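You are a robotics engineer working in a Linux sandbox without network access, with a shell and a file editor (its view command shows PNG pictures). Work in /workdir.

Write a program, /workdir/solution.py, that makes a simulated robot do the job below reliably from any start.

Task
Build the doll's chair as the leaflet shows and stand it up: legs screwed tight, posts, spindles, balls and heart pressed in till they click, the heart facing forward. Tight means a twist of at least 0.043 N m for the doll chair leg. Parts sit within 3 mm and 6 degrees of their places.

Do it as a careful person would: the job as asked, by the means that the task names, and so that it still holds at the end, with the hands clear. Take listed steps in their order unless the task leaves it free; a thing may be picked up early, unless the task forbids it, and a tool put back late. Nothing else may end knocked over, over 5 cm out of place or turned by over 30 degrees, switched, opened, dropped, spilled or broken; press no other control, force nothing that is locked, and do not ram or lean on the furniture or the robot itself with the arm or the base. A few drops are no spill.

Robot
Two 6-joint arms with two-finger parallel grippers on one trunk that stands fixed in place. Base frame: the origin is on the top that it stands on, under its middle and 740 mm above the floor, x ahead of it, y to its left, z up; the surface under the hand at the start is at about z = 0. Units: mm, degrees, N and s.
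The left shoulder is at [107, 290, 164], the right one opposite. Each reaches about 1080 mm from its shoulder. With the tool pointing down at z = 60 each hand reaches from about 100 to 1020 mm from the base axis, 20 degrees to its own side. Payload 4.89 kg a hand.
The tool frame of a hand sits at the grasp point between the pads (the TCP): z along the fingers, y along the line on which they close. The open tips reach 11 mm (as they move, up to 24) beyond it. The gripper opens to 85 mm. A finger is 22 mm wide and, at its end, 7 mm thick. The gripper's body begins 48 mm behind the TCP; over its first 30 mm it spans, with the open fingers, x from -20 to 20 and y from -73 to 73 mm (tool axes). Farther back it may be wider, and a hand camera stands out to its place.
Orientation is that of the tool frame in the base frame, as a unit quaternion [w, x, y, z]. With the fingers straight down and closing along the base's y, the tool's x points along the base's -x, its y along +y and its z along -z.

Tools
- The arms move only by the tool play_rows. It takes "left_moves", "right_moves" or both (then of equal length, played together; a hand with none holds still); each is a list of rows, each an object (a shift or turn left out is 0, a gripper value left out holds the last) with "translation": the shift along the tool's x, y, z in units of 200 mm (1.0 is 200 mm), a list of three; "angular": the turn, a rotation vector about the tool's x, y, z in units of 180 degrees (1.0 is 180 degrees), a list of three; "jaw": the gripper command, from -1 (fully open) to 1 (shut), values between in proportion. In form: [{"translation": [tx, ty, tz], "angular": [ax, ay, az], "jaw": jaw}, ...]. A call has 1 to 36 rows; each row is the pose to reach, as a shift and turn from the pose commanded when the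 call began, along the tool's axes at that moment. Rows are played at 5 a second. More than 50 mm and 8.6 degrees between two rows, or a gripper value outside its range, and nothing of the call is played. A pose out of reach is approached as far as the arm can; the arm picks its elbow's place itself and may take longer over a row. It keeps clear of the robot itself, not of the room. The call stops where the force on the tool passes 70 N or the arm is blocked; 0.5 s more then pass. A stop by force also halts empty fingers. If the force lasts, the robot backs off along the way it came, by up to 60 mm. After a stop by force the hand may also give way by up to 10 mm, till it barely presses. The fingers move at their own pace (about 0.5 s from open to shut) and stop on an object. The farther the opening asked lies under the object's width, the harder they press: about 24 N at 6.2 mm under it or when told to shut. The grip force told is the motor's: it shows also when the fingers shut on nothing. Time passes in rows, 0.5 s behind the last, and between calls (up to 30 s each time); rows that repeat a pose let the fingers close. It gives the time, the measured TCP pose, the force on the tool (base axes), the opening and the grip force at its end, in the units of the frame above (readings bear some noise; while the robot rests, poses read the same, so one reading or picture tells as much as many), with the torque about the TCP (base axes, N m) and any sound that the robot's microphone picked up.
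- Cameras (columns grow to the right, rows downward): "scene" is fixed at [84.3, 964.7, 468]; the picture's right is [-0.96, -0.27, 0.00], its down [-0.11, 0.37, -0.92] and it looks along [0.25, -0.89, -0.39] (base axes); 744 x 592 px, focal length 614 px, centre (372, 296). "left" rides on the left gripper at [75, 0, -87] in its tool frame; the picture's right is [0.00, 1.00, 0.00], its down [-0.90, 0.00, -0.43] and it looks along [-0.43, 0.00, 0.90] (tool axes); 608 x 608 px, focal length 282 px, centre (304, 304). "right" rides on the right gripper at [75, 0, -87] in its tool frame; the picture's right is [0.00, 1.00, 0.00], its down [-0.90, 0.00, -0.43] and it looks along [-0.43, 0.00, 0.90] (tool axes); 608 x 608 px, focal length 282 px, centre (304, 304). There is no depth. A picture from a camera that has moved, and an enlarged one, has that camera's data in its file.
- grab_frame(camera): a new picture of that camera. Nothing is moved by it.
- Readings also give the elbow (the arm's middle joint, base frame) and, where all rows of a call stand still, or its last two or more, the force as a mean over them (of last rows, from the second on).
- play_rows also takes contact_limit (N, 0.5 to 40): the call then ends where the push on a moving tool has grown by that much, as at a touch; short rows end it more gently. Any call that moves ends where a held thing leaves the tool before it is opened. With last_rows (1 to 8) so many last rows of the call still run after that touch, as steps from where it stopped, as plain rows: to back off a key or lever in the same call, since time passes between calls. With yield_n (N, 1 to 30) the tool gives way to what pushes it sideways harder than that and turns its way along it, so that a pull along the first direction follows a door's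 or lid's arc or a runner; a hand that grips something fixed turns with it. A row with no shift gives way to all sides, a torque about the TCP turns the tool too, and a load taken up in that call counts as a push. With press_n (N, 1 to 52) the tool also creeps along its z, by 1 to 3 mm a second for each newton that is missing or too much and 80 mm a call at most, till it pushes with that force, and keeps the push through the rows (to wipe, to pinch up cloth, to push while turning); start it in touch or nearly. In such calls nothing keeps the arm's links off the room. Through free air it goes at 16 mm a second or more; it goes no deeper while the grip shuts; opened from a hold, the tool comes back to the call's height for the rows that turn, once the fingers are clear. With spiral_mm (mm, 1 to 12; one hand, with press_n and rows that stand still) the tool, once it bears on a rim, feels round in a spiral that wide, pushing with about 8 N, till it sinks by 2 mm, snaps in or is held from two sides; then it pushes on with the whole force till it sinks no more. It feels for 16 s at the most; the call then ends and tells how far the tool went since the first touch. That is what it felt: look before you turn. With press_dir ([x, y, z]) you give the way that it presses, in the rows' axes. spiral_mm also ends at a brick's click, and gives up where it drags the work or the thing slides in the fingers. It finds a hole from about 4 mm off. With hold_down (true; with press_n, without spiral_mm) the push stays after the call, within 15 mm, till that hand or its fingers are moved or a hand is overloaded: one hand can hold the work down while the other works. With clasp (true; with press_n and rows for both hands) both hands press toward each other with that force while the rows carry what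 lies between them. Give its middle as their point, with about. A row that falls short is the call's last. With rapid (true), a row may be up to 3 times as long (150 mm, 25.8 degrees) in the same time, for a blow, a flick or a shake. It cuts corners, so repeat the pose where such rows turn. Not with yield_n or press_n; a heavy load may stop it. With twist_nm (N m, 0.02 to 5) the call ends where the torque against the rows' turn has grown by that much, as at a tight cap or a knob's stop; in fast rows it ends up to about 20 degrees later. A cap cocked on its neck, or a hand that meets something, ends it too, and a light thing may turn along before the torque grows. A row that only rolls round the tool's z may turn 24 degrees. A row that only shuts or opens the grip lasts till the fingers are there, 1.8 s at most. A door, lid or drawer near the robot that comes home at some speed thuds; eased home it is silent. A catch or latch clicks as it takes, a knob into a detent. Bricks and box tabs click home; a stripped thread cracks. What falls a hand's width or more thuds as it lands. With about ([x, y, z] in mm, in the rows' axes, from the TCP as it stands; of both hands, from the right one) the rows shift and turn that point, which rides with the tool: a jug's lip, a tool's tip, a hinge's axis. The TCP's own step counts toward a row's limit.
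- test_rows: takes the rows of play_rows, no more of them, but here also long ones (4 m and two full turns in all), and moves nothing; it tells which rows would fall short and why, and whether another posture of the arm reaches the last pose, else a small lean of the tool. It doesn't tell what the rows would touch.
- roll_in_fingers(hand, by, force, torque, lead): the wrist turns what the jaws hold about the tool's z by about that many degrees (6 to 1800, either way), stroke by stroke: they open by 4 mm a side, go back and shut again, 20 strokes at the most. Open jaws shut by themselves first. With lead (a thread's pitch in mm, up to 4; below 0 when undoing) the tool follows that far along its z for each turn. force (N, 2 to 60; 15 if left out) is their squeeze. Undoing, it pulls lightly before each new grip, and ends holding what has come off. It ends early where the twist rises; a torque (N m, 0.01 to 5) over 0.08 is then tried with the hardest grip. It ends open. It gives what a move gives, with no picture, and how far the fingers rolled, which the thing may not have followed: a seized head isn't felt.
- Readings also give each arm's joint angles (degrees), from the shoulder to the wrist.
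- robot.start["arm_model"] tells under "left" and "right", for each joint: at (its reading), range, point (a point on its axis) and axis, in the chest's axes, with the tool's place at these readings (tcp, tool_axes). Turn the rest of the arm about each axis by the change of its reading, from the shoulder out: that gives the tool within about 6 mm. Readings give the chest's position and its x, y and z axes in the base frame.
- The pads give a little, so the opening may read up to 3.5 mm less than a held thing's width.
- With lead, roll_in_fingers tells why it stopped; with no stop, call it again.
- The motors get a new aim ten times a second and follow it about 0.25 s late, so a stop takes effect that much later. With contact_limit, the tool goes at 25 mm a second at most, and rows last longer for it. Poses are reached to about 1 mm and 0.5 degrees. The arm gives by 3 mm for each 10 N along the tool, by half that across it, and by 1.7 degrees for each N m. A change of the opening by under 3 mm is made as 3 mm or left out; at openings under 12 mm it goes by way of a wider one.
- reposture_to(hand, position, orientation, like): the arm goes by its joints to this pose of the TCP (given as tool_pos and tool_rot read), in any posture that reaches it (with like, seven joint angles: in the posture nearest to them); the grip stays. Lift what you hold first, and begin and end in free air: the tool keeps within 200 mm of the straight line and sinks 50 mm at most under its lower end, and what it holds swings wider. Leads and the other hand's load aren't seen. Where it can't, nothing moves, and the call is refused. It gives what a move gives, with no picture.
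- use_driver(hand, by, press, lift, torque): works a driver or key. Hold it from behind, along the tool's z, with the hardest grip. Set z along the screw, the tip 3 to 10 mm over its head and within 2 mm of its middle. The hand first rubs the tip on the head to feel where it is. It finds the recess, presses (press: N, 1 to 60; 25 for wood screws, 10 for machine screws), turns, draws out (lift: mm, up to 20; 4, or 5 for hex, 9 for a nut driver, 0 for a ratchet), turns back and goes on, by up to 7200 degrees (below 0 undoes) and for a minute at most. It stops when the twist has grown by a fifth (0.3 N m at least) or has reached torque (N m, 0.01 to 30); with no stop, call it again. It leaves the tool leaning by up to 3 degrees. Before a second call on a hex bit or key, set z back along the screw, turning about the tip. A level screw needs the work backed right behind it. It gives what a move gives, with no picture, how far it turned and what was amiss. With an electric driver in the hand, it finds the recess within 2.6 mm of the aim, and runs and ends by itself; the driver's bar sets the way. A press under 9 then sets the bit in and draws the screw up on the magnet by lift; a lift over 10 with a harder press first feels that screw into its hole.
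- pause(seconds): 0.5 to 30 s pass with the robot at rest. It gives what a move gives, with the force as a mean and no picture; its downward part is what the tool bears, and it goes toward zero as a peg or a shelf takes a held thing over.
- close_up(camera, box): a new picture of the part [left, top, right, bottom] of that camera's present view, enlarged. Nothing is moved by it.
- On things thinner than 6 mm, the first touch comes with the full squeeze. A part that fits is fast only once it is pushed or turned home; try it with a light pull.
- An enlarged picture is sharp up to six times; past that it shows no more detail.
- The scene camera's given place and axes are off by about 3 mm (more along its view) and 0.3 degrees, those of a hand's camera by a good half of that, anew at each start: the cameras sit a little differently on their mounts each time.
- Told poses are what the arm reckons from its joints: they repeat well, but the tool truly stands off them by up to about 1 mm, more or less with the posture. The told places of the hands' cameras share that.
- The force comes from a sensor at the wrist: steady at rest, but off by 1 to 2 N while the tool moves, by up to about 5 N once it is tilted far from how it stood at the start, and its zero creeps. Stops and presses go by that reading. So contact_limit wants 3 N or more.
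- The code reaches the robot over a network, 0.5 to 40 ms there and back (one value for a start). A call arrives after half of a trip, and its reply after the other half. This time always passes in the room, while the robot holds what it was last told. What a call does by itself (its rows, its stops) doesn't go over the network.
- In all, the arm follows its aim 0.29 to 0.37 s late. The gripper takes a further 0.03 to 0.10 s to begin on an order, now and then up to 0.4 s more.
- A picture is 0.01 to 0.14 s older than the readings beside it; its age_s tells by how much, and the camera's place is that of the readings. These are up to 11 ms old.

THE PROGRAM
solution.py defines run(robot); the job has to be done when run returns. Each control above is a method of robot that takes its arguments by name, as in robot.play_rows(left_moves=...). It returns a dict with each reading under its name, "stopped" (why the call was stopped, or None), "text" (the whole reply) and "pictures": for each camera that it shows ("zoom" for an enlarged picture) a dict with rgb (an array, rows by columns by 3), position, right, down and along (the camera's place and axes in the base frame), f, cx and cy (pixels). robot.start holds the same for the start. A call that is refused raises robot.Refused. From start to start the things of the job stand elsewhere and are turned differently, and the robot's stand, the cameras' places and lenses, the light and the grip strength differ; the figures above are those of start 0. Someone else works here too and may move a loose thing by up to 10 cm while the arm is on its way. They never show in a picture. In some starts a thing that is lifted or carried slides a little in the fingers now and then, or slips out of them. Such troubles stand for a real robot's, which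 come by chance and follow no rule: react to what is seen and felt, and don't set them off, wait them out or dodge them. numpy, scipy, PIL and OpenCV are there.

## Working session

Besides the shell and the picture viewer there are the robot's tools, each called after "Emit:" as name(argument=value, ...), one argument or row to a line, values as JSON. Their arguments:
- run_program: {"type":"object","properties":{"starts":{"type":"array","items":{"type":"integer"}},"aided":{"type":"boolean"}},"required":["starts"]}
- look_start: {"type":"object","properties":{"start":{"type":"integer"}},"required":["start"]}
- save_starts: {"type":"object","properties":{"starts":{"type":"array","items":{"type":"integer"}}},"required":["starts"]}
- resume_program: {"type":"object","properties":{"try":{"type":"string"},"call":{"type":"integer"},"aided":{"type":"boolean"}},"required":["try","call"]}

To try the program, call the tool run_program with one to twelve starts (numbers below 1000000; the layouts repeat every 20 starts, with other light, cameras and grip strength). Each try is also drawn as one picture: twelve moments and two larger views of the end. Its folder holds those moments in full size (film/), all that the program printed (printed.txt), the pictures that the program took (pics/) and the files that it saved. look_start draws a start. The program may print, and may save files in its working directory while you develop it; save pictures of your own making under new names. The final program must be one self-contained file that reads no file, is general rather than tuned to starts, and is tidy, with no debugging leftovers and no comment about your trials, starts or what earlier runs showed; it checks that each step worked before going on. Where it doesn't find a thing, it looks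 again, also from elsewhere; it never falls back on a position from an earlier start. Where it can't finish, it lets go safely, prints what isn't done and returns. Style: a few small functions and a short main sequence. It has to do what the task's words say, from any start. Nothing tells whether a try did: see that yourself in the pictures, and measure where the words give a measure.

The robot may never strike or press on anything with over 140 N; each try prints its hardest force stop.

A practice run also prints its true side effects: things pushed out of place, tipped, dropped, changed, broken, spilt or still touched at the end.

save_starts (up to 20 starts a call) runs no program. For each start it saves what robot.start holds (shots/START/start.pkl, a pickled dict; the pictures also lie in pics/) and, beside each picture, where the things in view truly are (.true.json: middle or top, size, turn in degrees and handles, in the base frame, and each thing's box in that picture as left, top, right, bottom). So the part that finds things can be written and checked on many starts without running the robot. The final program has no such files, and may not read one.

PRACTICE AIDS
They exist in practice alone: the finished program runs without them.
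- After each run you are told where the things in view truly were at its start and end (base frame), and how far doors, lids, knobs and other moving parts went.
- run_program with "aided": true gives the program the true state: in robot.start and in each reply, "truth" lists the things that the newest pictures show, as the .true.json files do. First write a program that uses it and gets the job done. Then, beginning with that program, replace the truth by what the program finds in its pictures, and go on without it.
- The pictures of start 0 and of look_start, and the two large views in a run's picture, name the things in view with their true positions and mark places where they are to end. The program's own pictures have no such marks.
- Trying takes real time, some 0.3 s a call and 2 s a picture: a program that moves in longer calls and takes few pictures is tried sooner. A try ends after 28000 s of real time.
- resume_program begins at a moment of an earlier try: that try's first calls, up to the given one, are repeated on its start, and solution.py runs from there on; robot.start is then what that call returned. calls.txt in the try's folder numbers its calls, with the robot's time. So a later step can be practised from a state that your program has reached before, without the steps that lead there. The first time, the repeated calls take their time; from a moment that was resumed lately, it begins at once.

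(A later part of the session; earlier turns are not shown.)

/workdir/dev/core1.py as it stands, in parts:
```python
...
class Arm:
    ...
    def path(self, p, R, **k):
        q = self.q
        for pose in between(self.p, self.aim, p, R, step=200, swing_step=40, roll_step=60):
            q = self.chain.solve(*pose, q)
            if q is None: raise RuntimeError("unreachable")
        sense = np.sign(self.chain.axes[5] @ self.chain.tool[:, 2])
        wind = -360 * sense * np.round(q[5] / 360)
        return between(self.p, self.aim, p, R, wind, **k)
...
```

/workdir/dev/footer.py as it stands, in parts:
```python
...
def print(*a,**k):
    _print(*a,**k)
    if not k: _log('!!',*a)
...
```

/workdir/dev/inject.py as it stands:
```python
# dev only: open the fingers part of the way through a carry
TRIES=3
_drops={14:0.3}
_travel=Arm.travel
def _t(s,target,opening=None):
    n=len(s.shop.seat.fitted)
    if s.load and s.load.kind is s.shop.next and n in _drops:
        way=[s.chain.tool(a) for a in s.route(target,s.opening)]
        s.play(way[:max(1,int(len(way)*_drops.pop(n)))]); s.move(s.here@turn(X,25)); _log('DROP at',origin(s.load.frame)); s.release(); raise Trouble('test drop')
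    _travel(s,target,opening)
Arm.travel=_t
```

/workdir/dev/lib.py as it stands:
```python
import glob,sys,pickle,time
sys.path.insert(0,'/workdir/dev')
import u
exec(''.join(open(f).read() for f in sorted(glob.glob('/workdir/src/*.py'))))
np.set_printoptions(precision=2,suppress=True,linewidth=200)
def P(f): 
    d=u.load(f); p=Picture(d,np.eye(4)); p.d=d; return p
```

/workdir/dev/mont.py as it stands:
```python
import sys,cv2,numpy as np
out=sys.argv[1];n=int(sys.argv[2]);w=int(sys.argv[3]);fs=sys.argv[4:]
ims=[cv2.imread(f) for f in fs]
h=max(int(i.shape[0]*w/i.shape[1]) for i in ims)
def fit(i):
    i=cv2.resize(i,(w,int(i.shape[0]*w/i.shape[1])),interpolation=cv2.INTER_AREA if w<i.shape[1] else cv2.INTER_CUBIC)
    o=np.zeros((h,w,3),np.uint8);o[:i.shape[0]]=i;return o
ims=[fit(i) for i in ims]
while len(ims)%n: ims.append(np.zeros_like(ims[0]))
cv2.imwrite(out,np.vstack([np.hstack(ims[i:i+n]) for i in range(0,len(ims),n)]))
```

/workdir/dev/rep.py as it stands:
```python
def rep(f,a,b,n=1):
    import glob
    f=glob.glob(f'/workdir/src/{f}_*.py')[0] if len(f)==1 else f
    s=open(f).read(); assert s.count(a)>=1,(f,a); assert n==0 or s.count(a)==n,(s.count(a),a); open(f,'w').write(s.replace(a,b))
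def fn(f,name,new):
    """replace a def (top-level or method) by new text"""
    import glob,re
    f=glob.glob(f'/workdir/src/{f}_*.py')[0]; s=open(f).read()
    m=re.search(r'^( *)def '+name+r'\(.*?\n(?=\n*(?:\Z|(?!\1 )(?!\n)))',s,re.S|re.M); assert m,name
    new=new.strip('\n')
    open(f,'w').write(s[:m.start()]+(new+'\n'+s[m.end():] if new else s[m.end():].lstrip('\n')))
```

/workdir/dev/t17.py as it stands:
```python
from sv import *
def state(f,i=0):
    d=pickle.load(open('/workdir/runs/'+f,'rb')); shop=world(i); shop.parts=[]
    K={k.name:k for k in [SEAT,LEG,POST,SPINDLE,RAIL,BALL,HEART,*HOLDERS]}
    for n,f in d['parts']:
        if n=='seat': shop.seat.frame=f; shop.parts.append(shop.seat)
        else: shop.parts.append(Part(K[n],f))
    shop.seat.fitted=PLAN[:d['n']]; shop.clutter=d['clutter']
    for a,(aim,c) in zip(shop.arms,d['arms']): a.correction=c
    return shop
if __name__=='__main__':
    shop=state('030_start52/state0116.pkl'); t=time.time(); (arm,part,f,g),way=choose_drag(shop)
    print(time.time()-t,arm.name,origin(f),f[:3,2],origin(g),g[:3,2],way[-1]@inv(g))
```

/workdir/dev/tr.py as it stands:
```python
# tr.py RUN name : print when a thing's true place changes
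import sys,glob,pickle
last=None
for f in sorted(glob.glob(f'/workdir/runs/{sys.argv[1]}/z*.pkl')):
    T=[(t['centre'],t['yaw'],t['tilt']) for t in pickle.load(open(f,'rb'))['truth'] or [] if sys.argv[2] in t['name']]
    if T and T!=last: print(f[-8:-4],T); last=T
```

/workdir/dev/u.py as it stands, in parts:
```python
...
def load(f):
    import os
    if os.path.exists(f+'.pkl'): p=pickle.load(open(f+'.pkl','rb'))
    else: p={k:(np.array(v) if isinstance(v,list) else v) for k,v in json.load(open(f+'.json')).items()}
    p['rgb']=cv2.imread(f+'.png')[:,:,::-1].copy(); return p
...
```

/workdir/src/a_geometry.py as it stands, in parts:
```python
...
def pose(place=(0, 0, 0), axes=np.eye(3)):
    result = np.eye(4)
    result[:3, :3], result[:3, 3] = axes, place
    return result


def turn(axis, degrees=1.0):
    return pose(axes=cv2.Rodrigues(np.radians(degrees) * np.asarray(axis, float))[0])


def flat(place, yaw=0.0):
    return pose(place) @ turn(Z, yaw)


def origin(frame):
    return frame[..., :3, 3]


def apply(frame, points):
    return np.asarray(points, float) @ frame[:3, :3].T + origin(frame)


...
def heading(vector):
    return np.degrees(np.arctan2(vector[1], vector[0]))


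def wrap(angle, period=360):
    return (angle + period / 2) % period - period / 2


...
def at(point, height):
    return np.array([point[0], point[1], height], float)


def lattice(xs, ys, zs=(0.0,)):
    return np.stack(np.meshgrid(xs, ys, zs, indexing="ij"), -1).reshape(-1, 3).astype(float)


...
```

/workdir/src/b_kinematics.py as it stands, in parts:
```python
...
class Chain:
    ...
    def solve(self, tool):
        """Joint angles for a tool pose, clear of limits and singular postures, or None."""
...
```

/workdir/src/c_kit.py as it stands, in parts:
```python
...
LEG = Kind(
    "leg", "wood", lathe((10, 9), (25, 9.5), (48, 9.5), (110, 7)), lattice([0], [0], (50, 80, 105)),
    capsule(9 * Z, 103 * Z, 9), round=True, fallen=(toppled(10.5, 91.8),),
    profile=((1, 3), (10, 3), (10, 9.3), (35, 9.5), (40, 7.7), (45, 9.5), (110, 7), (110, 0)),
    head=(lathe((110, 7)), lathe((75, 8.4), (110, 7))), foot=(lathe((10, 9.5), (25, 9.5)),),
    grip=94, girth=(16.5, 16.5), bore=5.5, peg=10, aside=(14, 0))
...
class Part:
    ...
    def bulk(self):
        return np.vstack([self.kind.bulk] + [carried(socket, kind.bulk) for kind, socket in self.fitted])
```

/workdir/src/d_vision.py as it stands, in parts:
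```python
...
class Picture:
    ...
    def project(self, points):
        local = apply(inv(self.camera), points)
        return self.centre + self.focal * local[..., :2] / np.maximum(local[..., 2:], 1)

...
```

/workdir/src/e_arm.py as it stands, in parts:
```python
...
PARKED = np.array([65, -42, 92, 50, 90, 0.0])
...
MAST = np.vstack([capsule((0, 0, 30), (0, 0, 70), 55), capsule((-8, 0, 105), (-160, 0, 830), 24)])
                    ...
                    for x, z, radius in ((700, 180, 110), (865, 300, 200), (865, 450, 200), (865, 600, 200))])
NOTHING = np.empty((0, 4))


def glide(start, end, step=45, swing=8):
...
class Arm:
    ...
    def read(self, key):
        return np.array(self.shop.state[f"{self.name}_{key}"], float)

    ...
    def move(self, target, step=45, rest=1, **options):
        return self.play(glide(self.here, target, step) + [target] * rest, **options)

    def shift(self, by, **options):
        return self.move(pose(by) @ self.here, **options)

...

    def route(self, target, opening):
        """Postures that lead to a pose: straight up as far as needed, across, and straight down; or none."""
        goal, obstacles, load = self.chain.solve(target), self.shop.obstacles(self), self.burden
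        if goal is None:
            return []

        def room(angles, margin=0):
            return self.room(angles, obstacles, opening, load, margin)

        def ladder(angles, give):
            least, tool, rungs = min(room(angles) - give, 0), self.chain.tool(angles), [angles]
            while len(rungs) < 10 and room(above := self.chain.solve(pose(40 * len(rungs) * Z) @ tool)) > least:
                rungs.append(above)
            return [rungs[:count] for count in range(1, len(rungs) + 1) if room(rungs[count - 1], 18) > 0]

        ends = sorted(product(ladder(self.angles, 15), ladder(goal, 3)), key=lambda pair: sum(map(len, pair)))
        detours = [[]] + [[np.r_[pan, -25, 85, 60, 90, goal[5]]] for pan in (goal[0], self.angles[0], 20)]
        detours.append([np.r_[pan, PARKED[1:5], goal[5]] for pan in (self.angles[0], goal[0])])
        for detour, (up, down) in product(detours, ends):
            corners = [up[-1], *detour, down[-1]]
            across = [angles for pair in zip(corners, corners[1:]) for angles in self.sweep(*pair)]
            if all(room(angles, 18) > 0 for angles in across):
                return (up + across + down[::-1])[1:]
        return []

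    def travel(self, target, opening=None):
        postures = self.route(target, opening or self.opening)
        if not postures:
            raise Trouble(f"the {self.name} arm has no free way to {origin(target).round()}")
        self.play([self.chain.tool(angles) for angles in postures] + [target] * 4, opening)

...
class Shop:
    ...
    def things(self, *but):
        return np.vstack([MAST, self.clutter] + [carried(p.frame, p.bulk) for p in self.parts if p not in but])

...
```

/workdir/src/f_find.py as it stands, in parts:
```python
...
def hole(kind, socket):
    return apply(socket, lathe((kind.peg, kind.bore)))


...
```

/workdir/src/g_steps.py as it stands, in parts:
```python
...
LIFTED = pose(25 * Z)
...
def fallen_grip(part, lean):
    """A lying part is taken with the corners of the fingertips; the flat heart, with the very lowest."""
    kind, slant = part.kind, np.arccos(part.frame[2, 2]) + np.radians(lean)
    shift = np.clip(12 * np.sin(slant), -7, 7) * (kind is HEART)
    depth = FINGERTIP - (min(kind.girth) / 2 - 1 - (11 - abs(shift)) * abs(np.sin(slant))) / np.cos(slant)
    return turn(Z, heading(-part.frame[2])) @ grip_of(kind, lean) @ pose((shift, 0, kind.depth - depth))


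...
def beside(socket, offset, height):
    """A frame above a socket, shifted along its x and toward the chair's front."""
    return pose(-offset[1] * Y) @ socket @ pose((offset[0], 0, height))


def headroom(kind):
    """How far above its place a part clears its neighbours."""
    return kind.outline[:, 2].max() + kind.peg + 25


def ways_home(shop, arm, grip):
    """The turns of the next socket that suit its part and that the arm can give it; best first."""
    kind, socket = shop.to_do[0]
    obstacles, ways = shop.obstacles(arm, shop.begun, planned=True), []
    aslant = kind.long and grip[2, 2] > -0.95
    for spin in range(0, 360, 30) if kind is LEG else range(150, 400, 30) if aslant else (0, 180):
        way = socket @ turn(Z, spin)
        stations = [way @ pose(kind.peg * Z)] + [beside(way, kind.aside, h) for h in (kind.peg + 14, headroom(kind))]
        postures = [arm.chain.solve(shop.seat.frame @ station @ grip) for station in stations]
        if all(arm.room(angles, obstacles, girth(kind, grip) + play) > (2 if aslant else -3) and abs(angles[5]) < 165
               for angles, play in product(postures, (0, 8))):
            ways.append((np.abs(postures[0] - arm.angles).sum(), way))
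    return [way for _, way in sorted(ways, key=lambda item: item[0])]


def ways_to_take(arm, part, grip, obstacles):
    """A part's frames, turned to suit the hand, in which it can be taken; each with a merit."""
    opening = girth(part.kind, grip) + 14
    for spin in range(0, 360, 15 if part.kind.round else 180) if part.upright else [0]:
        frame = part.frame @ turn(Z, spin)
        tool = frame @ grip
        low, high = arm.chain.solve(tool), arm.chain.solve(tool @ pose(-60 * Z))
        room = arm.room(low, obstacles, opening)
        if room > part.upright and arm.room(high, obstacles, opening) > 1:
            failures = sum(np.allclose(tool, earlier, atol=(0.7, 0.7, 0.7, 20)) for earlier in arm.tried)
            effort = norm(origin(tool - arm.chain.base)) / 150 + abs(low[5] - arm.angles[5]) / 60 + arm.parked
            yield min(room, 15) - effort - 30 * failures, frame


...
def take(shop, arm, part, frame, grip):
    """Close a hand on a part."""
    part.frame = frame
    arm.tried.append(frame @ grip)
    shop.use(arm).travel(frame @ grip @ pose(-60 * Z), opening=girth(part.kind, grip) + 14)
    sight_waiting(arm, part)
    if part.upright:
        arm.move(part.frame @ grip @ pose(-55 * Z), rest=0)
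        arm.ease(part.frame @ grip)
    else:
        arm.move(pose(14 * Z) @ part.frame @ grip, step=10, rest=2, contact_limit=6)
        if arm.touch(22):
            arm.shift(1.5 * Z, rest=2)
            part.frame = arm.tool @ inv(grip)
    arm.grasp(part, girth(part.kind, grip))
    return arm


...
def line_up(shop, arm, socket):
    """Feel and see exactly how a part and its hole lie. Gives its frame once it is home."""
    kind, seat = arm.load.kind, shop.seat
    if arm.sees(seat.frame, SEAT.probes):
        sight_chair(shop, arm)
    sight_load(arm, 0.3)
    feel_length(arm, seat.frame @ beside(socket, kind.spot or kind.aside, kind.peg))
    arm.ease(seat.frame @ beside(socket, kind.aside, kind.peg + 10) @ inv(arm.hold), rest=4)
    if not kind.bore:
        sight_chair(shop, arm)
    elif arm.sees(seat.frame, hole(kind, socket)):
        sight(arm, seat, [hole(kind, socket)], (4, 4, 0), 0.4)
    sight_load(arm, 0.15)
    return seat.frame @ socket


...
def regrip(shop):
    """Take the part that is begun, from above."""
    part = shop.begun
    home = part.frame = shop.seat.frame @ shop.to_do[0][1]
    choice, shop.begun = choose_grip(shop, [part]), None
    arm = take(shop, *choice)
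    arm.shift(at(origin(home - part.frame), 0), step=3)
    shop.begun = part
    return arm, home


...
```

```bash
cd /workdir; python3 - <<'E'
import sys; sys.path.insert(0,'dev')
from rep import *
rep('g','np.clip(12 * np.sin(slant), -7, 7)','np.clip(14 * np.sin(slant), -8.5, 8.5)')
rep('e','''        def ladder(angles, give):
            least, tool, rungs = min(room(angles) - give, 0), self.chain.tool(angles), [angles]
            while len(rungs) < 10 and room(above := self.chain.solve(pose(40 * len(rungs) * Z) @ tool)) > least:
                rungs.append(above)
            return [rungs[:count] for count in range(1, len(rungs) + 1) if room(rungs[count - 1], 18) > 0]

        ends = sorted(product(ladder(self.angles, 15), ladder(goal, 3)), key=lambda pair: sum(map(len, pair)))
''','''        def ladder(angles, way, give):
            least, tool, rungs = min(room(angles) - give, 0), self.chain.tool(angles), [angles]
            while len(rungs) < 10 and room(above := self.chain.solve(pose(40 * len(rungs) * way) @ tool)) > least:
                rungs.append(above)
            return [rungs[:count] for count in range(1, len(rungs) + 1) if room(rungs[count - 1], 18) > 0]

        ups = ladder(self.angles, Z, 3) or ladder(self.angles, -self.aim[:3, 2], 3) or ladder(self.angles, Z, 15)
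        downs = ladder(goal, Z, 3) or ladder(goal, -target[:3, 2], 3)
        ends = sorted(product(ups, downs), key=lambda pair: sum(map(len, pair)))
''')
rep('e','straight up as far as needed, across, and straight down; or none.','straight out as far as needed, across, and straight in; or none.')
rep('g','''        low, high = arm.chain.solve(tool), arm.chain.solve(tool @ pose(-60 * Z))
        room = arm.room(low, obstacles, opening)
        if room > part.upright and arm.room(high, obstacles, opening) > 1:
''','''        low, *higher = map(arm.chain.solve, (tool, tool @ pose(-60 * Z), LIFTED @ tool))
        room = arm.room(low, obstacles, opening)
        if room > part.upright and all(arm.room(angles, obstacles, opening) > 0 for angles in higher):
''')
rep('g','''    arm.shift(at(origin(home - part.frame), 0), step=3)
''','''    twist = 0 if part.kind.round else wrap(heading(home[:, 0]) - heading(part.frame[:, 0]), 180)
    arm.move(flat(at(origin(home), 0), twist) @ pose(-at(origin(part.frame), 0)) @ arm.here, step=3)
''')
rep('g','Take the part that is begun, from above.','Take the part that is begun from above, and set it straight.')
E
cd dev; time python3 t5.py 0 1 2 3 4 5 6 7 8 9 > o1.txt & cd /workdir/dev; python3 t5.py 10 11 12 13 14 15 16 17 18 19 > o2.txt; wait; cat o1.txt o2.txt | cut -c1-200
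```

```text
0 10s lL lL lR lR | [283.  86.]->[270.  90.] 60 room28| pR pR sR sR sR sR sR tR bL ? hL
1 26s lL lL lL lR | [341. 111.]->[345. 115.] 70 room27| pR pR sR sR sR sR sR tR bL bL12 hL12
2 15s lL lL lL lR | [346.  37.]->[320.  40.] 80 room38| pR pR sR sR sR sR sR tL bL bL hR
3 23s lL lL lL lL | [398.  85.]->[395.  90.] 80 room38| pR pR sR sR sR sR sR tR bL bL12 hR12
4 34s lR lL lR lR | [323.  18.]->[295.  40.] 70 room38| pR pR sR sR sR sR sR tL12 bR bR12 hL24
5 13s lL lL lL lL | [400. 141.]->[420. 165.] 90 room29| pR pR sR sR sR sR sR tL bL bR hR
6 30s lL lL lL lL | [352.  95.]->[345.  90.] 80 room36| pR pR sR sR sR sR sR tR bL bL12 hL
7 16s lL lL lL lL | [324. -12.]->[320. -35.] 70 room38| pR pR sR sR sR sR sR tR bL bL hR
8 10s lL lL lL lL | [340.  67.]->[345.  65.] 80 room33| pR pR sR sR sR sR sR tL bL bL hL
9 10s lL lL lL lL | [388. -20.]->[395. -10.] 70 room25| pR pR sR sR sR sL sL tR bL bL hL
10 21s lL lL lL lL | [274. -35.]->[295. -35.] 70 room38| pR pL sR sR sR sL sL tR bL bR hL
11 12s lL lL lL lL | [361.  58.]->[345.  40.] 80 room28| pR pR sR sR sR sR sR tR bL bL hL
12 24s lL lL lL lL | [380. 186.]->[470. 290.] 100 room26| pL pL sL sL sL sL sL tR bR bL12 hL
13 10s lR lL lL12 lR24 | [398. 289.]->[395. 290.] 90 room38| pL pR sL sL sL sL sL tR bL bL hL
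14 9s lL lL lL lL | [374.  21.]->[370.  40.] 70 room35| pR pR sR sR sR sR sR tL bL bR hL
15 24s lL lL lL lL | [374.  24.]->[370.  15.] 80 room30| pR pR sR sR sR sR sR tL bL bL12 hR12
16 14s lL lL lL lL | [381.  20.]->[345. -10.] 70 room33| pR pR sR sR sR sR sR tR bL bL hL
17 45s lL lL lR lR | [359.  68.]->[470. 140.] 100 room37| pR pR sR sR sR sR sR tR bR bR hL12
18 14s lL lR lR lR | [352.  82.]->[370.  65.] 90 room38| pR pR sR sR sR sR sR tL bL bR hL
19 17s lL lL lR lR | [276.  -5.]->[445. 165.] 100 room30| pR pR sR sR sR sL sL tR bL bL hL
real	3m8.859s
user	3m7.348s
sys	0m0.351s
```

```bash
cd /workdir; sed -i 's/_drops={14:0.3}/_drops={2:0.7,11:0.5}/; s/ s.move(s.here@turn(X,25));//' dev/inject.py; dev/mk runs/028_start77/state0166.pkl
```

```text
1690 solution.py
```

Emit:
resume_program(
  try="028_start77",
  call=166,
  aided=true,
)

```text
start 77: the program ran to its end; ended at 591 s after 156 calls; force stops 0; side effects: none; picture: runs/044_start77/film.png
truly, at the start (base frame, mm): doll chair seat middle [359.0, 68.0, 9.0], turned 92.0 degrees; chair top rail middle [167.0, 38.0, 14.0], turned -155.0 degrees; doll chair leg middle [163.0, 279.0, 65.0], turned -77.0 degrees; doll chair leg middle [176.0, 221.0, 65.0], turned -77.0 degrees; doll chair leg middle [222.0, 293.0, 65.0], turned -77.0 degrees; doll chair leg middle [235.0, 234.0, 65.0], turned -77.0 degrees; chair back post middle [399.0, -113.0, 81.0], turned 114.0 degrees; chair back post middle [436.0, -195.0, 81.0], turned 114.0 degrees; chair spindle middle [417.0, -154.0, 79.0], turned 114.0 degrees; chair spindle middle [344.0, -113.0, 79.0], turned 114.0 degrees; chair spindle middle [363.0, -154.0, 79.0], turned 114.0 degrees; chair spindle middle [381.0, -195.0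, 79.0], turned 114.0 degrees; chair spindle middle [399.0, -236.0, 79.0], turned 114.0 degrees; chair ball finial middle [202.0, 369.0, 13.0], turned -97.0 degrees; chair ball finial middle [470.0, -7.0, 13.0], turned -52.0 degrees; wooden heart middle [369.0, 176.0, 19.0], turned -157.0 degrees
truly, at the end (base frame, mm): doll chair seat middle [362.0, 68.0, 9.0], turned 88.0 degrees; chair top rail middle [167.0, 38.0, 14.0], turned -155.0 degrees; doll chair leg middle [316.0, 125.0, 67.0], turned -169.0 degrees; doll chair leg middle [312.0, 15.0, 63.0], turned -92.0 degrees; doll chair leg middle [394.0, 122.0, 63.0], turned -108.0 degrees; doll chair leg middle [390.0, 12.0, 63.0], turned -108.0 degrees; chair back post middle [399.0, -113.0, 81.0], turned 114.0 degrees; chair back post middle [436.0, -195.0, 81.0], turned 114.0 degrees; chair spindle middle [417.0, -154.0, 79.0], turned 114.0 degrees; chair spindle middle [344.0, -113.0, 79.0], turned 114.0 degrees; chair spindle middle [363.0, -154.0, 79.0], turned 114.0 degrees; chair spindle middle [381.0, -195.0, 79.0], turned 114.0 degrees; chair spindle middle [399.0, -236.0, 79.0], turned 114.0 degrees; chair ball finial middle [202.0, 369.0, 13.0], turned -97.0 degrees; chair ball finial middle [470.0, -7.0, 13.0], turned -52.0 degrees; wooden heart middle [369.0, 176.0, 19.0], turned -157.0 degrees
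Trouble: test drop.
Trouble: the right arm has no free way to [ -12. -258.  490.].
Trouble: no hand can look at the table.
Trouble: no hand can look at the table.
Stopped: 3 tries in a row failed. Not done: leg, post, post, spindle, spindle, spindle, spindle, spindle, top rail, ball, ball, heart, standing the chair up.
```

```bash
cd /workdir; dev/sh 044_start77
```

```text
[5|319] sight take r leg s=0.51 d=[0.2 0.4 0. ] at [164.1 278.9 10. ] err=[ 1.1 -0.1 0. ] tilt=180
[10|328] DROP at [324.7 181.1 132.3]
[11|328] ['release', '_t'] ['heard: thud']
[11|329] !! Trouble: test drop.
[45|400] lying leg [429.8 285.6 10.5] [-0.79, 0.61, -0.0] err=[1.2 1.1 1.5] tilt=88
[45|400] survey 82s 351 seat [361 67]; leg [200 255]; leg [222 291]; spin [ 396 -164]; spin [ 383 -195]; spin [ 364 -154]; spin [ 345 -113]; spin [ 418 -153]; post [ 399 
[48|411] sight take r leg s=0.59 d=[-0.7 1. 0. ] at [221.6 292.3 10. ] err=[-0.4 -0.7 0. ] tilt=180
[55|422] sight load r leg s=0.48 d=[ 1.1 0.1 -0. ] at [403.7 114.9 152.6] err=[ 0.5 -0.3 0.6] tilt=180
[60|433] sight line_up r seat s=0.91 d=[-0.5 -0.2 0. ] at [361.4 65.8 9. ] err=[ 0.4 -0.2 0. ] dyaw=-0.5 tilt=180
[61|433] sight load r leg s=0.49 d=[-0.3 -0.4 0. ] at [404.1 114.2 28. ] err=[ 0.9 -1. -0. ] tilt=180
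[106|516] D3 [106|516] grip 0s right leg [429.8 285.6 10.5] lean 72
[116|541] sight load r leg s=0.41 d=[ 2.7 -0.4 -0. ] at [326.9 112.6 153.5] err=[ 1.8 -1.1 0.5] tilt=179
[121|551] sight line_up r seat s=0.60 d=[2.7 1.5 0. ] at [362.8 68.5 9. ] err=[3.8 0.5 0. ] dyaw=2.5 tilt=180
[122|551] sight load r leg s=0.54 d=[ 1.5 -0.5 -0. ] at [326.2 112.2 27.8] err=[ 1. -0.8 -0.2] tilt=178
[153|588] in after 31 calls, off [2.1 1.4 4.5]
[156|591] !! Trouble: the right arm has no free way to [ -12. -258. 490.].
[156|591] !! Trouble: no hand can look at the table.
[156|591] !! Trouble: no hand can look at the table.
[156|591] !! Stopped: 3 tries in a row failed. Not done: leg, post, post, spindle, spindle, spindle, spindle, spindle, top rail, ball, ball, heart, standing the chair up.
```

```bash
cd /workdir; dev/mv 044_start77 107 126; dev/mv 044_start77 151 157; python3 dev/tr.py 044_start77 seat; p=runs/044_start77; python3 dev/mont.py dev/m.jpg 3 420 $p/o0115.jpg $p/o0121.jpg $p/film/11*.png
```

```text
[107|520.9] r travel<_t p=[336.5,357.4,84.1] q6=-75.4 F=[-0.1,-0.8,-0.3] T=[0.13,-0.03,0.03] w=30.3 g=0.0 
[109|523.9] r take<pick {6} p=[350.4,345.9,43.1] q6=-78.7 F=[-0.8,-0.6,-0.8] T=[0.08,-0.14,0.04] w=30.3 g=0.0 
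[110|526.6] r touch<take {3} p=[350.4,346.3,25.8] q6=-78.7 F=[-0.2,-0.7,0.4] T=[0.11,-0.05,0.03] w=30.3 g=0.1 STOP
[111|527.8] r take<pick p=[350.4,346.5,26.6] q6=-78.7 F=[-0.3,-0.9,-0.5] T=[0.14,-0.07,0.05] w=30.3 g=0.0 
[112|528.8] r grasp<take p=[350.4,346.5,27.0] q6=-78.6 F=[-0.4,-0.7,1.0] T=[0.07,-0.08,0.0] w=15.6 g=34.9 
[113|530.3] r pick<begin p=[350.1,345.9,52.0] q6=-78.7 F=[-0.4,-0.8,-0.7] T=[0.13,-0.07,0.03] w=15.6 g=34.7 held err=[-0.5 -0.3 0.6] dyaw=0.0 tilt=90
[114|538.6] r travel<_t p=[205.7,22.5,371.6] q6=127.9 F=[-0.2,-1.1,-1.1] T=[0.08,-0.12,0.1] w=15.3 g=35.0 held err=[-0.3 0.6 0.5] dyaw=0.0 tilt=151
[115|541.2] r travel<_t p=[308.5,123.9,253.3] q6=128.4 F=[-0.3,-1.7,-1.8] T=[-0.03,-0.22,0.21] w=15.3 g=34.9 held err=[-0.4 0.5 0.5] dyaw=0.0 tilt=179
[117|543.2] r feel_length<line_up p=[309.7,122.3,160.5] q6=125.2 F=[-0.1,-1.4,-1.7] T=[0.0,-0.19,0.17] w=15.3 g=34.9 held err=[ 0.6 -0.2 0.1] dyaw=0.0 tilt=178
[118|548.5] r touch<feel_length {3} p=[309.9,122.6,118.7] q6=125.3 F=[0.3,-1.0,-1.8] T=[-0.07,-0.36,0.16] w=15.6 g=34.8 STOP held err=[-0.2 0.2 0.4] dyaw=0.0 tilt=178
[119|549.3] r feel_length<line_up p=[309.7,122.4,123.7] q6=125.2 F=[-0.3,-1.5,-2.3] T=[-0.04,-0.28,0.19] w=15.6 g=34.9 held err=[ 0.6 -0. -0. ] dyaw=0.0 tilt=178
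[120|551.1] r ease<line_up {6} p=[309.0,122.8,128.5] q6=125.4 F=[0.3,-1.0,-2.3] T=[-0.07,-0.24,0.08] w=15.6 g=34.6 held err=[-0.1 0.4 -0.2] dyaw=0.0 tilt=178
[123|553.4] r ease<feel_in {6} p=[297.9,133.5,121.2] q6=127.9 F=[0.5,-1.7,-2.2] T=[-0.02,-0.22,0.17] w=15.6 g=34.9 held err=[ 0.9 -1.1 -0.5] dyaw=0.0 tilt=178
[124|554.7] r settle<feel_in p=[298.0,133.5,121.3] q6=127.9 F=[1.0,-1.5,-2.3] T=[-0.04,-0.21,0.11] w=15.6 g=35.2 held err=[ 1. -1.1 -0.4] dyaw=0.0 tilt=178
[125|555.9] r settle<feel_in p=[296.4,133.6,121.2] q6=128.1 F=[0.1,-1.5,-2.3] T=[-0.04,-0.26,0.16] w=15.6 g=35.5 held err=[ 1.4 -1. -0.5] dyaw=0.0 tilt=178
[126|557.2] r touch<feel_in {3} p=[297.0,133.5,118.4] q6=128.2 F=[0.0,-1.4,-1.4] T=[-0.04,-0.32,0.2] w=15.6 g=34.8 STOP held err=[ 2. -1. -0.3] dyaw=0.0 tilt=178
[151|585.3] r feel_in<feel_in p=[296.1,132.7,121.3] q6=128.2 F=[0.4,-1.5,-2.3] T=[-0.04,-0.24,0.14] w=15.6 g=35.0 held err=[ 2. -0.9 -0.4] dyaw=0.0 tilt=177
[152|586.5] r settle<feel_in p=[299.5,133.8,121.1] q6=127.6 F=[-0.4,-1.9,-2.4] T=[-0.03,-0.29,0.23] w=15.6 g=34.6 held err=[ 1.4 -0.8 -0.6] dyaw=0.0 tilt=177
[153|588.0] r touch<feel_in {3} p=[299.5,133.9,113.2] q6=127.7 F=[-0.8,-0.7,-2.5] T=[0.02,-0.24,0.18] w=15.6 g=34.9 held err=[ 0.5 -0.6 -0.5] dyaw=0.0 tilt=180
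[154|589.1] r touch<begin {3} p=[299.3,134.0,112.5] q6=128.1 F=[-0.2,-1.6,-0.9] T=[0.03,-0.3,0.13] w=15.6 g=34.7 STOP held err=[ 0.4 -1.6 -0.2] dyaw=0.0 tilt=180
[155|590.2] r release<let_go p=[299.3,134.0,112.5] q6=127.7 F=[-0.2,-1.7,-2.0] T=[-0.02,-0.25,0.21] w=25.2 g=0.1 
[156|591.4] r let_go<begin p=[253.9,158.9,130.6] q6=135.4 F=[-0.1,-2.0,-2.0] T=[0.01,-0.25,0.23] w=25.2 g=0.1 
0005 [([361.0, 66.0, 9.0], 91.0, 180)]
0108 [([359.0, 68.0, 9.0], 88.0, 180)][ WARN:0@0.016] global loadsave.cpp:275 findDecoder imread_('runs/044_start77/o0115.jpg'): can't open/read file: check file path/integrity
Traceback (most recent call last):
  File "/workdir/dev/mont.py", line 4, in <module>
    h=max(int(i.shape[0]*w/i.shape[1]) for i in ims)
  File "/workdir/dev/mont.py", line 4, in <genexpr>
    h=max(int(i.shape[0]*w/i.shape[1]) for i in ims)
              ^^^^^^^
AttributeError: 'NoneType' object has no attribute 'shape'
```

View /workdir/dev/m.jpg

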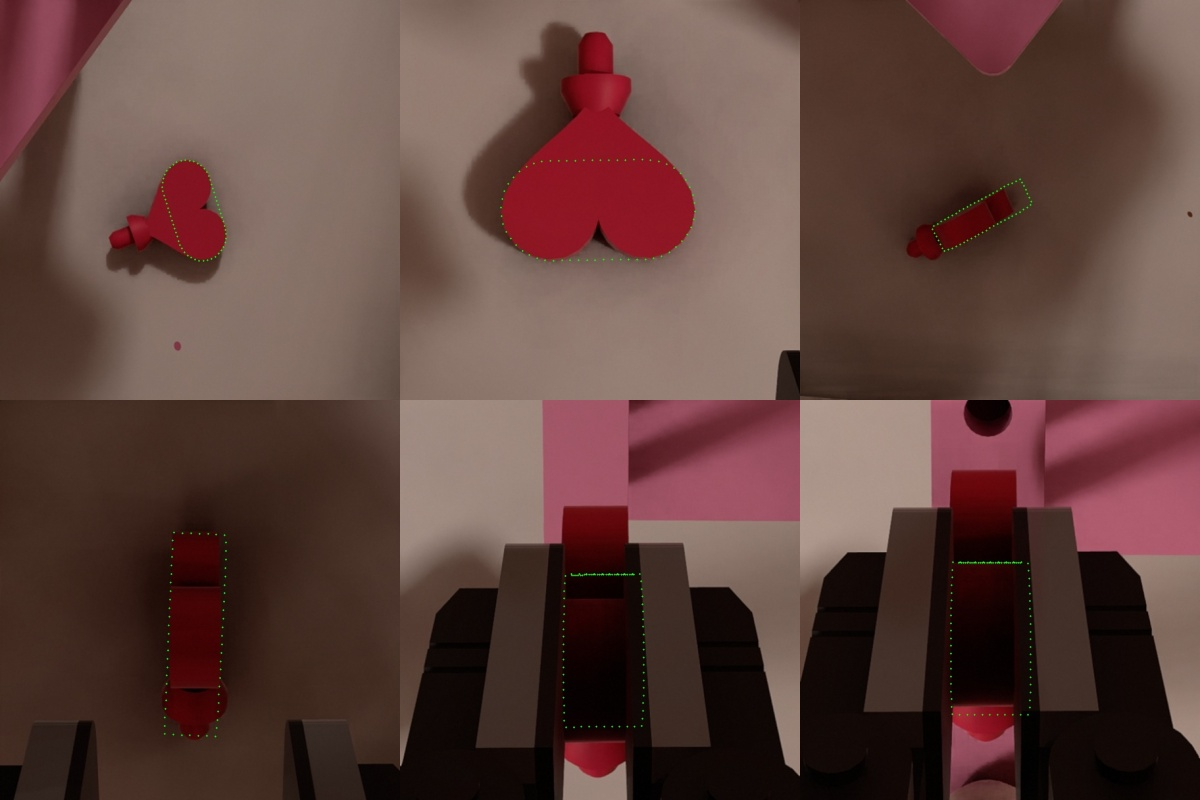

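```bash
cd /workdir/dev; cat > t28.py <<'E'
exec(open('t17.py').read().split('if __name__')[0])
shop=state('044_start77/state0106.pkl'); arm=shop.right
p=P('/workdir/runs/044_start77/z0122'); tool=p.told@inv(arm.lens.camera) if hasattr(arm,'lens') else None
print(tool)
tool=pose((253.9,158.9,130.6),tool[:3,:3])
names=dict(things=shop.things(),other=shop.left.bulk(PARKED),clutter=shop.clutter,mast=MAST)
for T in [tool@pose(55*Z)]+[pose(h*Z)@tool for h in range(0,400,40)]:
    a=arm.chain.solve(T); print(a,a is not None and {k:round(float(arm.room(a,o,25)),1) for k,o in names.items()})
E
python3 t28.py 2>&1 | tail -30; cat sv.py
```

```text
[[ -0.29   0.49   0.82 309.97]
 [  0.16   0.87  -0.47 122.61]
 [ -0.94   0.    -0.33 128.45]
 [  0.     0.     0.     1.  ]]
[ 74.94  38.74  89.87  93.08 155.95 128.08] {'things': 15.3, 'other': 9.6, 'clutter': 34.8, 'mast': 34.8}
[ 79.22  40.15  82.28  79.9  153.25 135.83] {'things': 33.0, 'other': -25.2, 'clutter': 53.1, 'mast': 43.9}
[ 79.22  37.41  80.41  75.29 153.25 135.83] {'things': 93.1, 'other': -7.7, 'clutter': 93.1, 'mast': 93.1}
[ 79.22  35.06  77.97  70.49 153.25 135.83] {'things': 101.8, 'other': 17.1, 'clutter': 133.1, 'mast': 101.8}
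[ 79.22  33.11  74.93  65.51 153.25 135.83] {'things': 105.9, 'other': 18.2, 'clutter': 173.1, 'mast': 105.9}
[ 79.22  31.61  71.27  60.34 153.25 135.83] {'things': 112.5, 'other': -8.7, 'clutter': 213.1, 'mast': 112.5}
[ 79.22  30.59  66.93  54.98 153.25 135.83] {'things': 121.0, 'other': -32.4, 'clutter': 253.1, 'mast': 121.0}
[ 79.22  30.09  61.82  49.39 153.25 135.83] {'things': 131.0, 'other': -46.1, 'clutter': 293.1, 'mast': 131.0}
[ 79.22  30.21  55.8   43.47 153.25 135.83] {'things': 24.9, 'other': -63.5, 'clutter': 24.9, 'mast': 24.9}
[ 79.22  31.06  48.57  37.1  153.25 135.83] {'things': 10.2, 'other': -80.1, 'clutter': 10.2, 'mast': 10.2}
[ 79.22  32.93  39.57  29.97 153.25 135.83] {'things': 4.3, 'other': -72.7, 'clutter': 4.3, 'mast': 4.3}
# offline survey harness
from t5 import *
import os,re
def pics(run,a,b):
    """survey pictures (first of each lookout) taken between two calls"""
    ns=[int(re.match(r'\[(\d+)',l)[1]) for l in open(f'/workdir/runs/{run}/moves.txt') if 'travel<look_round' in l]
    ps=[P(f'/workdir/runs/{run}/z{n+k:04d}') for n in ns if a<=n<=b for k in (1,2) if os.path.exists(f'/workdir/runs/{run}/z{n+k:04d}.pkl')]
    st=glob.glob(f'/workdir/runs/{run}/state*.pkl')
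    if st and a>50:
        arms=pickle.load(open(st[0],'rb'))['arms']
        for p in ps: p.camera=p.told@arms[p.d['hand']=='right'][1]
    return ps
def truth(ps,key):
    return sorted({(tuple(t['centre']),t['tilt']) for p in ps for t in p.d['truth'] or [] if key in t['name']})
```

```bash
cd /workdir; python3 - <<'E'
import sys; sys.path.insert(0,'dev')
from rep import *
rep('e','def route(self, target, opening):','def route(self, target, opening, margin=18):')
rep('e','''        def room(angles, margin=0):
            return self.room(angles, obstacles, opening, load, margin)
''','''        def room(angles, spare=0):
            return self.room(angles, obstacles, opening, load, spare)
''')
rep('e','room(rungs[count - 1], 18)','room(rungs[count - 1], margin)')
rep('e','room(angles, 18)','room(angles, margin)')
rep('e','''        postures = self.route(target, opening or self.opening)
''','''        postures = self.route(target, opening or self.opening) or self.route(target, opening or self.opening, 6)
''')
rep('g','''        stations = [way @ pose(kind.peg * Z)] + [beside(way, kind.aside, h) for h in (kind.peg + 14, headroom(kind))]
        postures = [arm.chain.solve(shop.seat.frame @ station @ grip) for station in stations]
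''','''        stations = [way @ pose(kind.peg * Z) @ grip, way @ grip @ BACKED]
        stations += [beside(way, kind.aside, height) @ grip for height in (kind.peg + 14, headroom(kind))]
        postures = [arm.chain.solve(shop.seat.frame @ station) for station in stations]
''')
rep('g','[hole(kind, socket)], (4, 4, 0), 0.4','[hole(kind, socket)], (8, 8, 0), 0.4')
rep('g','pose(-55 * Z)','BACKED',0)
rep('e','pose(-55 * Z)','BACKED')
rep('e','NOTHING = np.empty((0, 4))\n','NOTHING = np.empty((0, 4))\nBACKED = pose(-55 * Z)  # a hand drawn back from its grip\n')
E
grep -n "BACKED\|-60 \* Z" src/*.py; dev/mk runs/028_start77/state0166.pkl
```

```text
src/e_arm.py:9:BACKED = pose(-55 * Z)  # a hand drawn back from its grip
src/e_arm.py:143:        self.move(self.here @ BACKED, step=20, rest=0)
src/g_steps.py:44:        stations = [way @ pose(kind.peg * Z) @ grip, way @ grip @ BACKED]
src/g_steps.py:59:        low, *higher = map(arm.chain.solve, (tool, tool @ pose(-60 * Z), LIFTED @ tool))
src/g_steps.py:145:    shop.use(arm).travel(frame @ grip @ pose(-60 * Z), opening=girth(part.kind, grip) + 14)
src/g_steps.py:148:        arm.move(part.frame @ grip @ BACKED, rest=0)
src/g_steps.py:356:        rooms += [arm.room(arm.chain.solve(tool @ BACKED), things, 50) for tool in (way[-1], stand @ grip)]
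src/g_steps.py:412:    taker.travel(taking @ BACKED, opening=60)
1692 solution.py
```

Emit:
resume_program(
  try="028_start77",
  call=166,
  aided=true,
)

```text
start 77: the program ran to its end; ended at 962 s after 310 calls; force stops 0; side effects: none; picture: runs/045_start77/film.png
truly, at the start (base frame, mm): doll chair seat middle [359.0, 68.0, 9.0], turned 92.0 degrees; chair top rail middle [167.0, 38.0, 14.0], turned -155.0 degrees; doll chair leg middle [163.0, 279.0, 65.0], turned -77.0 degrees; doll chair leg middle [176.0, 221.0, 65.0], turned -77.0 degrees; doll chair leg middle [222.0, 293.0, 65.0], turned -77.0 degrees; doll chair leg middle [235.0, 234.0, 65.0], turned -77.0 degrees; chair back post middle [399.0, -113.0, 81.0], turned 114.0 degrees; chair back post middle [436.0, -195.0, 81.0], turned 114.0 degrees; chair spindle middle [417.0, -154.0, 79.0], turned 114.0 degrees; chair spindle middle [344.0, -113.0, 79.0], turned 114.0 degrees; chair spindle middle [363.0, -154.0, 79.0], turned 114.0 degrees; chair spindle middle [381.0, -195.0, 79.0], turned 114.0 degrees; chair spindle middle [399.0, -236.0, 79.0], turned 114.0 degrees; chair ball finial middle [202.0, 369.0, 13.0], turned -97.0 degrees; chair ball finial middle [470.0, -7.0, 13.0], turned -52.0 degrees; wooden heart middle [369.0, 176.0, 19.0], turned -157.0 degrees
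truly, at the end (base frame, mm): doll chair seat middle [356.0, 70.0, 9.0], turned 85.0 degrees; chair top rail middle [167.0, 38.0, 14.0], turned -155.0 degrees; doll chair leg middle [250.0, 117.0, 9.0], turned -7.0 degrees; doll chair leg middle [304.0, 19.0, 63.0], turned -95.0 degrees; doll chair leg middle [391.0, 122.0, 63.0], turned -106.0 degrees; doll chair leg middle [382.0, 12.0, 63.0], turned -111.0 degrees; chair back post middle [399.0, -113.0, 81.0], turned 114.0 degrees; chair back post middle [436.0, -195.0, 81.0], turned 114.0 degrees; chair spindle middle [417.0, -154.0, 79.0], turned 114.0 degrees; chair spindle middle [344.0, -113.0, 79.0], turned 114.0 degrees; chair spindle middle [363.0, -154.0, 79.0], turned 114.0 degrees; chair spindle middle [381.0, -195.0, 79.0], turned 114.0 degrees; chair spindle middle [399.0, -236.0, 79.0], turned 114.0 degrees; chair ball finial middle [202.0, 369.0, 13.0], turned -97.0 degrees; chair ball finial middle [470.0, -7.0, 13.0], turned -52.0 degrees; wooden heart middle [369.0, 176.0, 19.0], turned -157.0 degrees
Trouble: test drop.
Trouble: the leg is not where it was.
Trouble: the fingers missed the leg.
Trouble: the fingers missed the leg.
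Stopped: 3 tries in a row failed. Not done: leg, post, post, spindle, spindle, spindle, spindle, spindle, top rail, ball, ball, heart, standing the chair up.
```

```bash
cd /workdir; sed -i 's/tilt=\[01\]\$/tilt=\\([01]\\|179\\|180\\)$/' dev/sh; dev/sh 045_start77
```

```text
[10|328] DROP at [324.5 181.6 132.3]
[11|328] ['release', '_t'] ['heard: thud']
[11|330] !! Trouble: test drop.
[45|400] lying leg [321.9 330.8 10.5] [-0.02, -1.0, 0.0] err=[0.9 8.8 1.5] tilt=88
[45|400] survey 100s 352 seat [362 67]; leg [197 259]; leg [220 295]; spin [ 396 -164]; spin [ 364 -154]; spin [ 383 -195]; spin [ 345 -113]; post [ 399 -112]; spin [ 418
[106|517] D3 [106|517] grip 0s left leg [321.9 330.8 10.5] lean 60
[116|542] sight load l leg NONE s=0.23 d=[31.4 -1.3 -0. ] at [289. 82.5 153.6] err=[-16.3 -27.3 -8.4] tilt=2
[121|553] sight line_up l seat s=0.88 d=[8.1 0.1 0. ] at [361.4 74.1 9. ] err=[5.4 4.1 0. ] dyaw=5.5 tilt=180
[122|553] sight load l leg s=0.28 d=[27.7 -0.8 -0.1] at [292.2 84. 28.1] err=[-14.1 -23.7 0.1] tilt=2
[129|561] ['release', 'let_go'] ['heard: thud']
[132|568] sight take l leg NONE s=0.07 d=[-10.8 6.6 -0. ] at [325.1 125.2 8. ] err=[-65.9 3.2 -0. ] tilt=180
[132|568] !! Trouble: the leg is not where it was.
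[234|788] lying leg [ 468.5 -442.6 38.8] [-0.0, 1.0, -0.07] err=[ 86.4 -399.7 -27.9] tilt=180
[234|788] survey 282s 481 seat [357 70]; leg [198 259]; spin [ 396 -164]; spin [ 345 -113]; spin [ 364 -154]; spin [ 383 -195]; post [ 399 -112]; spin [ 418 -153]; spin [
[234|788] grip 0s left leg [ 468.5 -442.6 38.8] lean 60
[241|808] !! Trouble: the fingers missed the leg.
[302|943] lying leg [ 424.3 -346.9 10.5] [-0.01, -1.0, -0.0] err=[ 42. -413.9 -52.5] tilt=180
[302|943] survey 128s 352 seat [357 70]; leg [200 255]; spin [ 396 -164]; spin [ 345 -113]; spin [ 383 -195]; spin [ 364 -154]; spin [ 418 -153]; post [ 399 -112]; post [
[302|943] grip 0s right leg [ 424.3 -346.9 10.5] lean 48
[309|956] !! Trouble: the fingers missed the leg.
[309|956] !! Stopped: 3 tries in a row failed. Not done: leg, post, post, spindle, spindle, spindle, spindle, spindle, top rail, ball, ball, heart, standing the chair up.
```

```bash
cd /workdir; p=runs/045_start77; ls $p/z*.png | sed 's/.*z0//;s/.png//' | tr '\n' ' '; python3 dev/mont.py dev/m.jpg 3 420 $p/z0045.png $p/z0109.png $p/o0116.jpg $p/o0122.jpg $p/z0234.png $p/z0302.png
```

```text
005 013 014 016 017 019 020 022 023 026 027 029 030 032 033 035 036 038 040 042 044 045 048 054 055 060 061 109 116 121 122 132 135 136 138 139 141 142 144 145 148 149 151 152 154 155 157 158 160 162 164 166 168 170 172 174 177 179 181 183 185 187 189 191 193 194 196 197 199 200 202 203 206 207 209 210 212 213 215 216 218 220 222 224 227 229 231 233 234 237 244 245 248 249 251 252 254 255 258 259 261 262 264 265 267 268 270 272 274 276 278 280 282 284 287 289 291 293 295 297 299 301 302 304 
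```

View /workdir/dev/m.jpg

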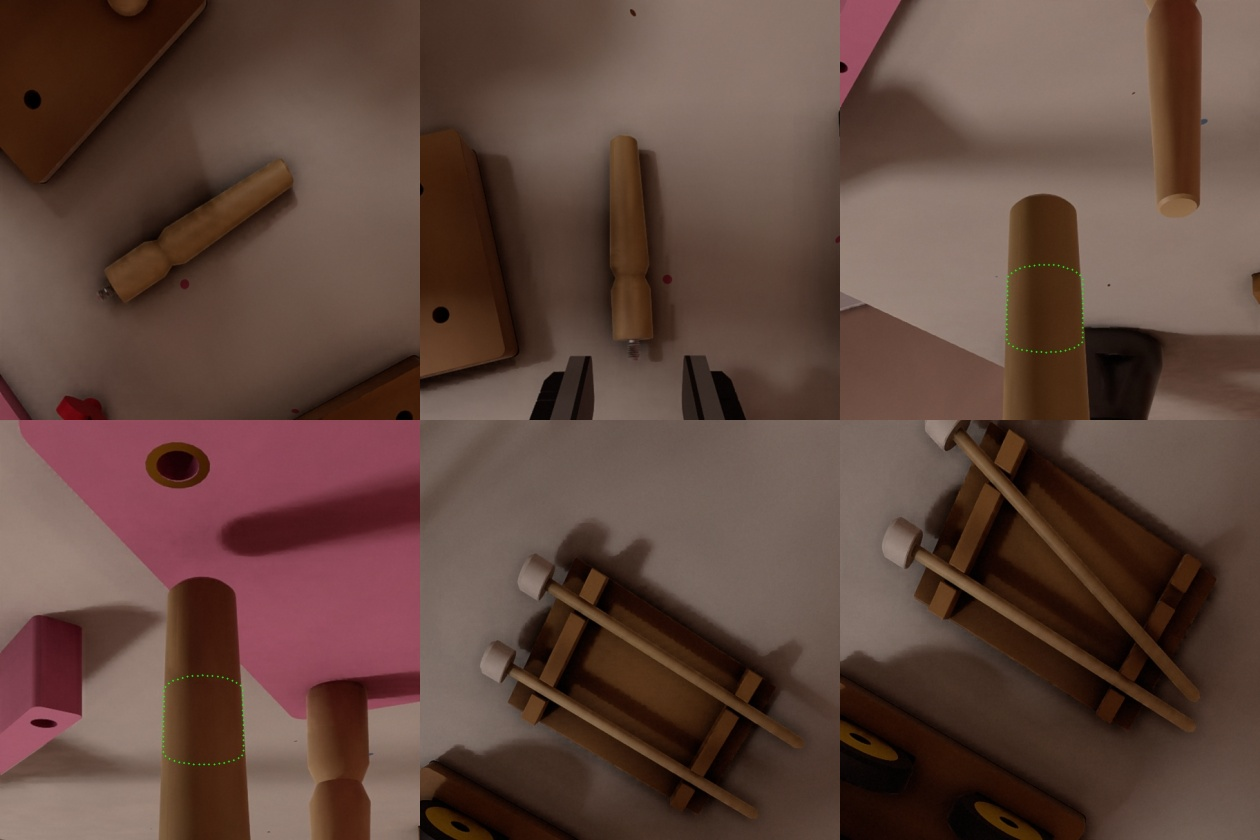

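```bash
cd /workdir/dev; cat > t29.py <<'E'
from sv import *
def cam(run,n,src='028_start77/state0106.pkl'):
    p=P(f'/workdir/runs/{run}/z{n:04d}'); arms=pickle.load(open('/workdir/runs/'+src,'rb'))['arms']
    p.camera=p.told@arms[p.d['hand']=='right'][1]; return p
def rect(p,frame,kind,s=9):
    g=lattice([0],np.arange(-18,18,1/s),np.arange(-15,kind.length+15,1/s))
    px=p.project(apply(frame,g)).reshape(36*s,-1,2).astype(np.float32)
    im=(cv2.remap(p.rgb[:,:,::-1],px[...,0],px[...,1],cv2.INTER_CUBIC)*1.8).clip(0,255).astype(np.uint8)
    for h in range(0,int(kind.length)+1,10): cv2.line(im,((h+15)*s,0),((h+15)*s,30),(0,255,0),1)
    for sg in (1,-1):
        for (h,r) in kind.profile: cv2.circle(im,(int((h+15)*s),int((18+sg*r)*s)),2,(0,255,0),-1)
    return im
if __name__=='__main__':
  ims=[]
  for run,n,d in (('045_start77',45,(.02,1)),('045_start77',109,(.02,1)),('044_start77',45,(-.79,.61))):
    p=cam(run,n); t=[t for t in p.d['truth'] if 'leg' in t['name'] and 80<t['tilt']<100][0]; print(t)
    f=flat(t['centre'],heading(d))@turn(Y,91.5)@pose(-55*Z); ims.append(rect(p,f,LEG))
  cv2.imwrite('m.jpg',np.vstack(ims))
E
python3 t29.py
```

```text
{'name': 'doll chair leg', 'centre': [320.0, 267.0, 9.0], 'size': [19.0, 19.0, 110.0], 'yaw': 82.0, 'tilt': 88, 'foot_top_z': [-3.0, 21.0]}
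{'name': 'doll chair leg', 'centre': [320.0, 267.0, 9.0], 'size': [19.0, 19.0, 110.0], 'yaw': 82.0, 'tilt': 88, 'foot_top_z': [-3.0, 21.0]}
{'name': 'doll chair leg', 'centre': [385.0, 318.0, 9.0], 'size': [19.0, 19.0, 110.0], 'yaw': 56.0, 'tilt': 88, 'foot_top_z': [-6.0, 25.0]}
```

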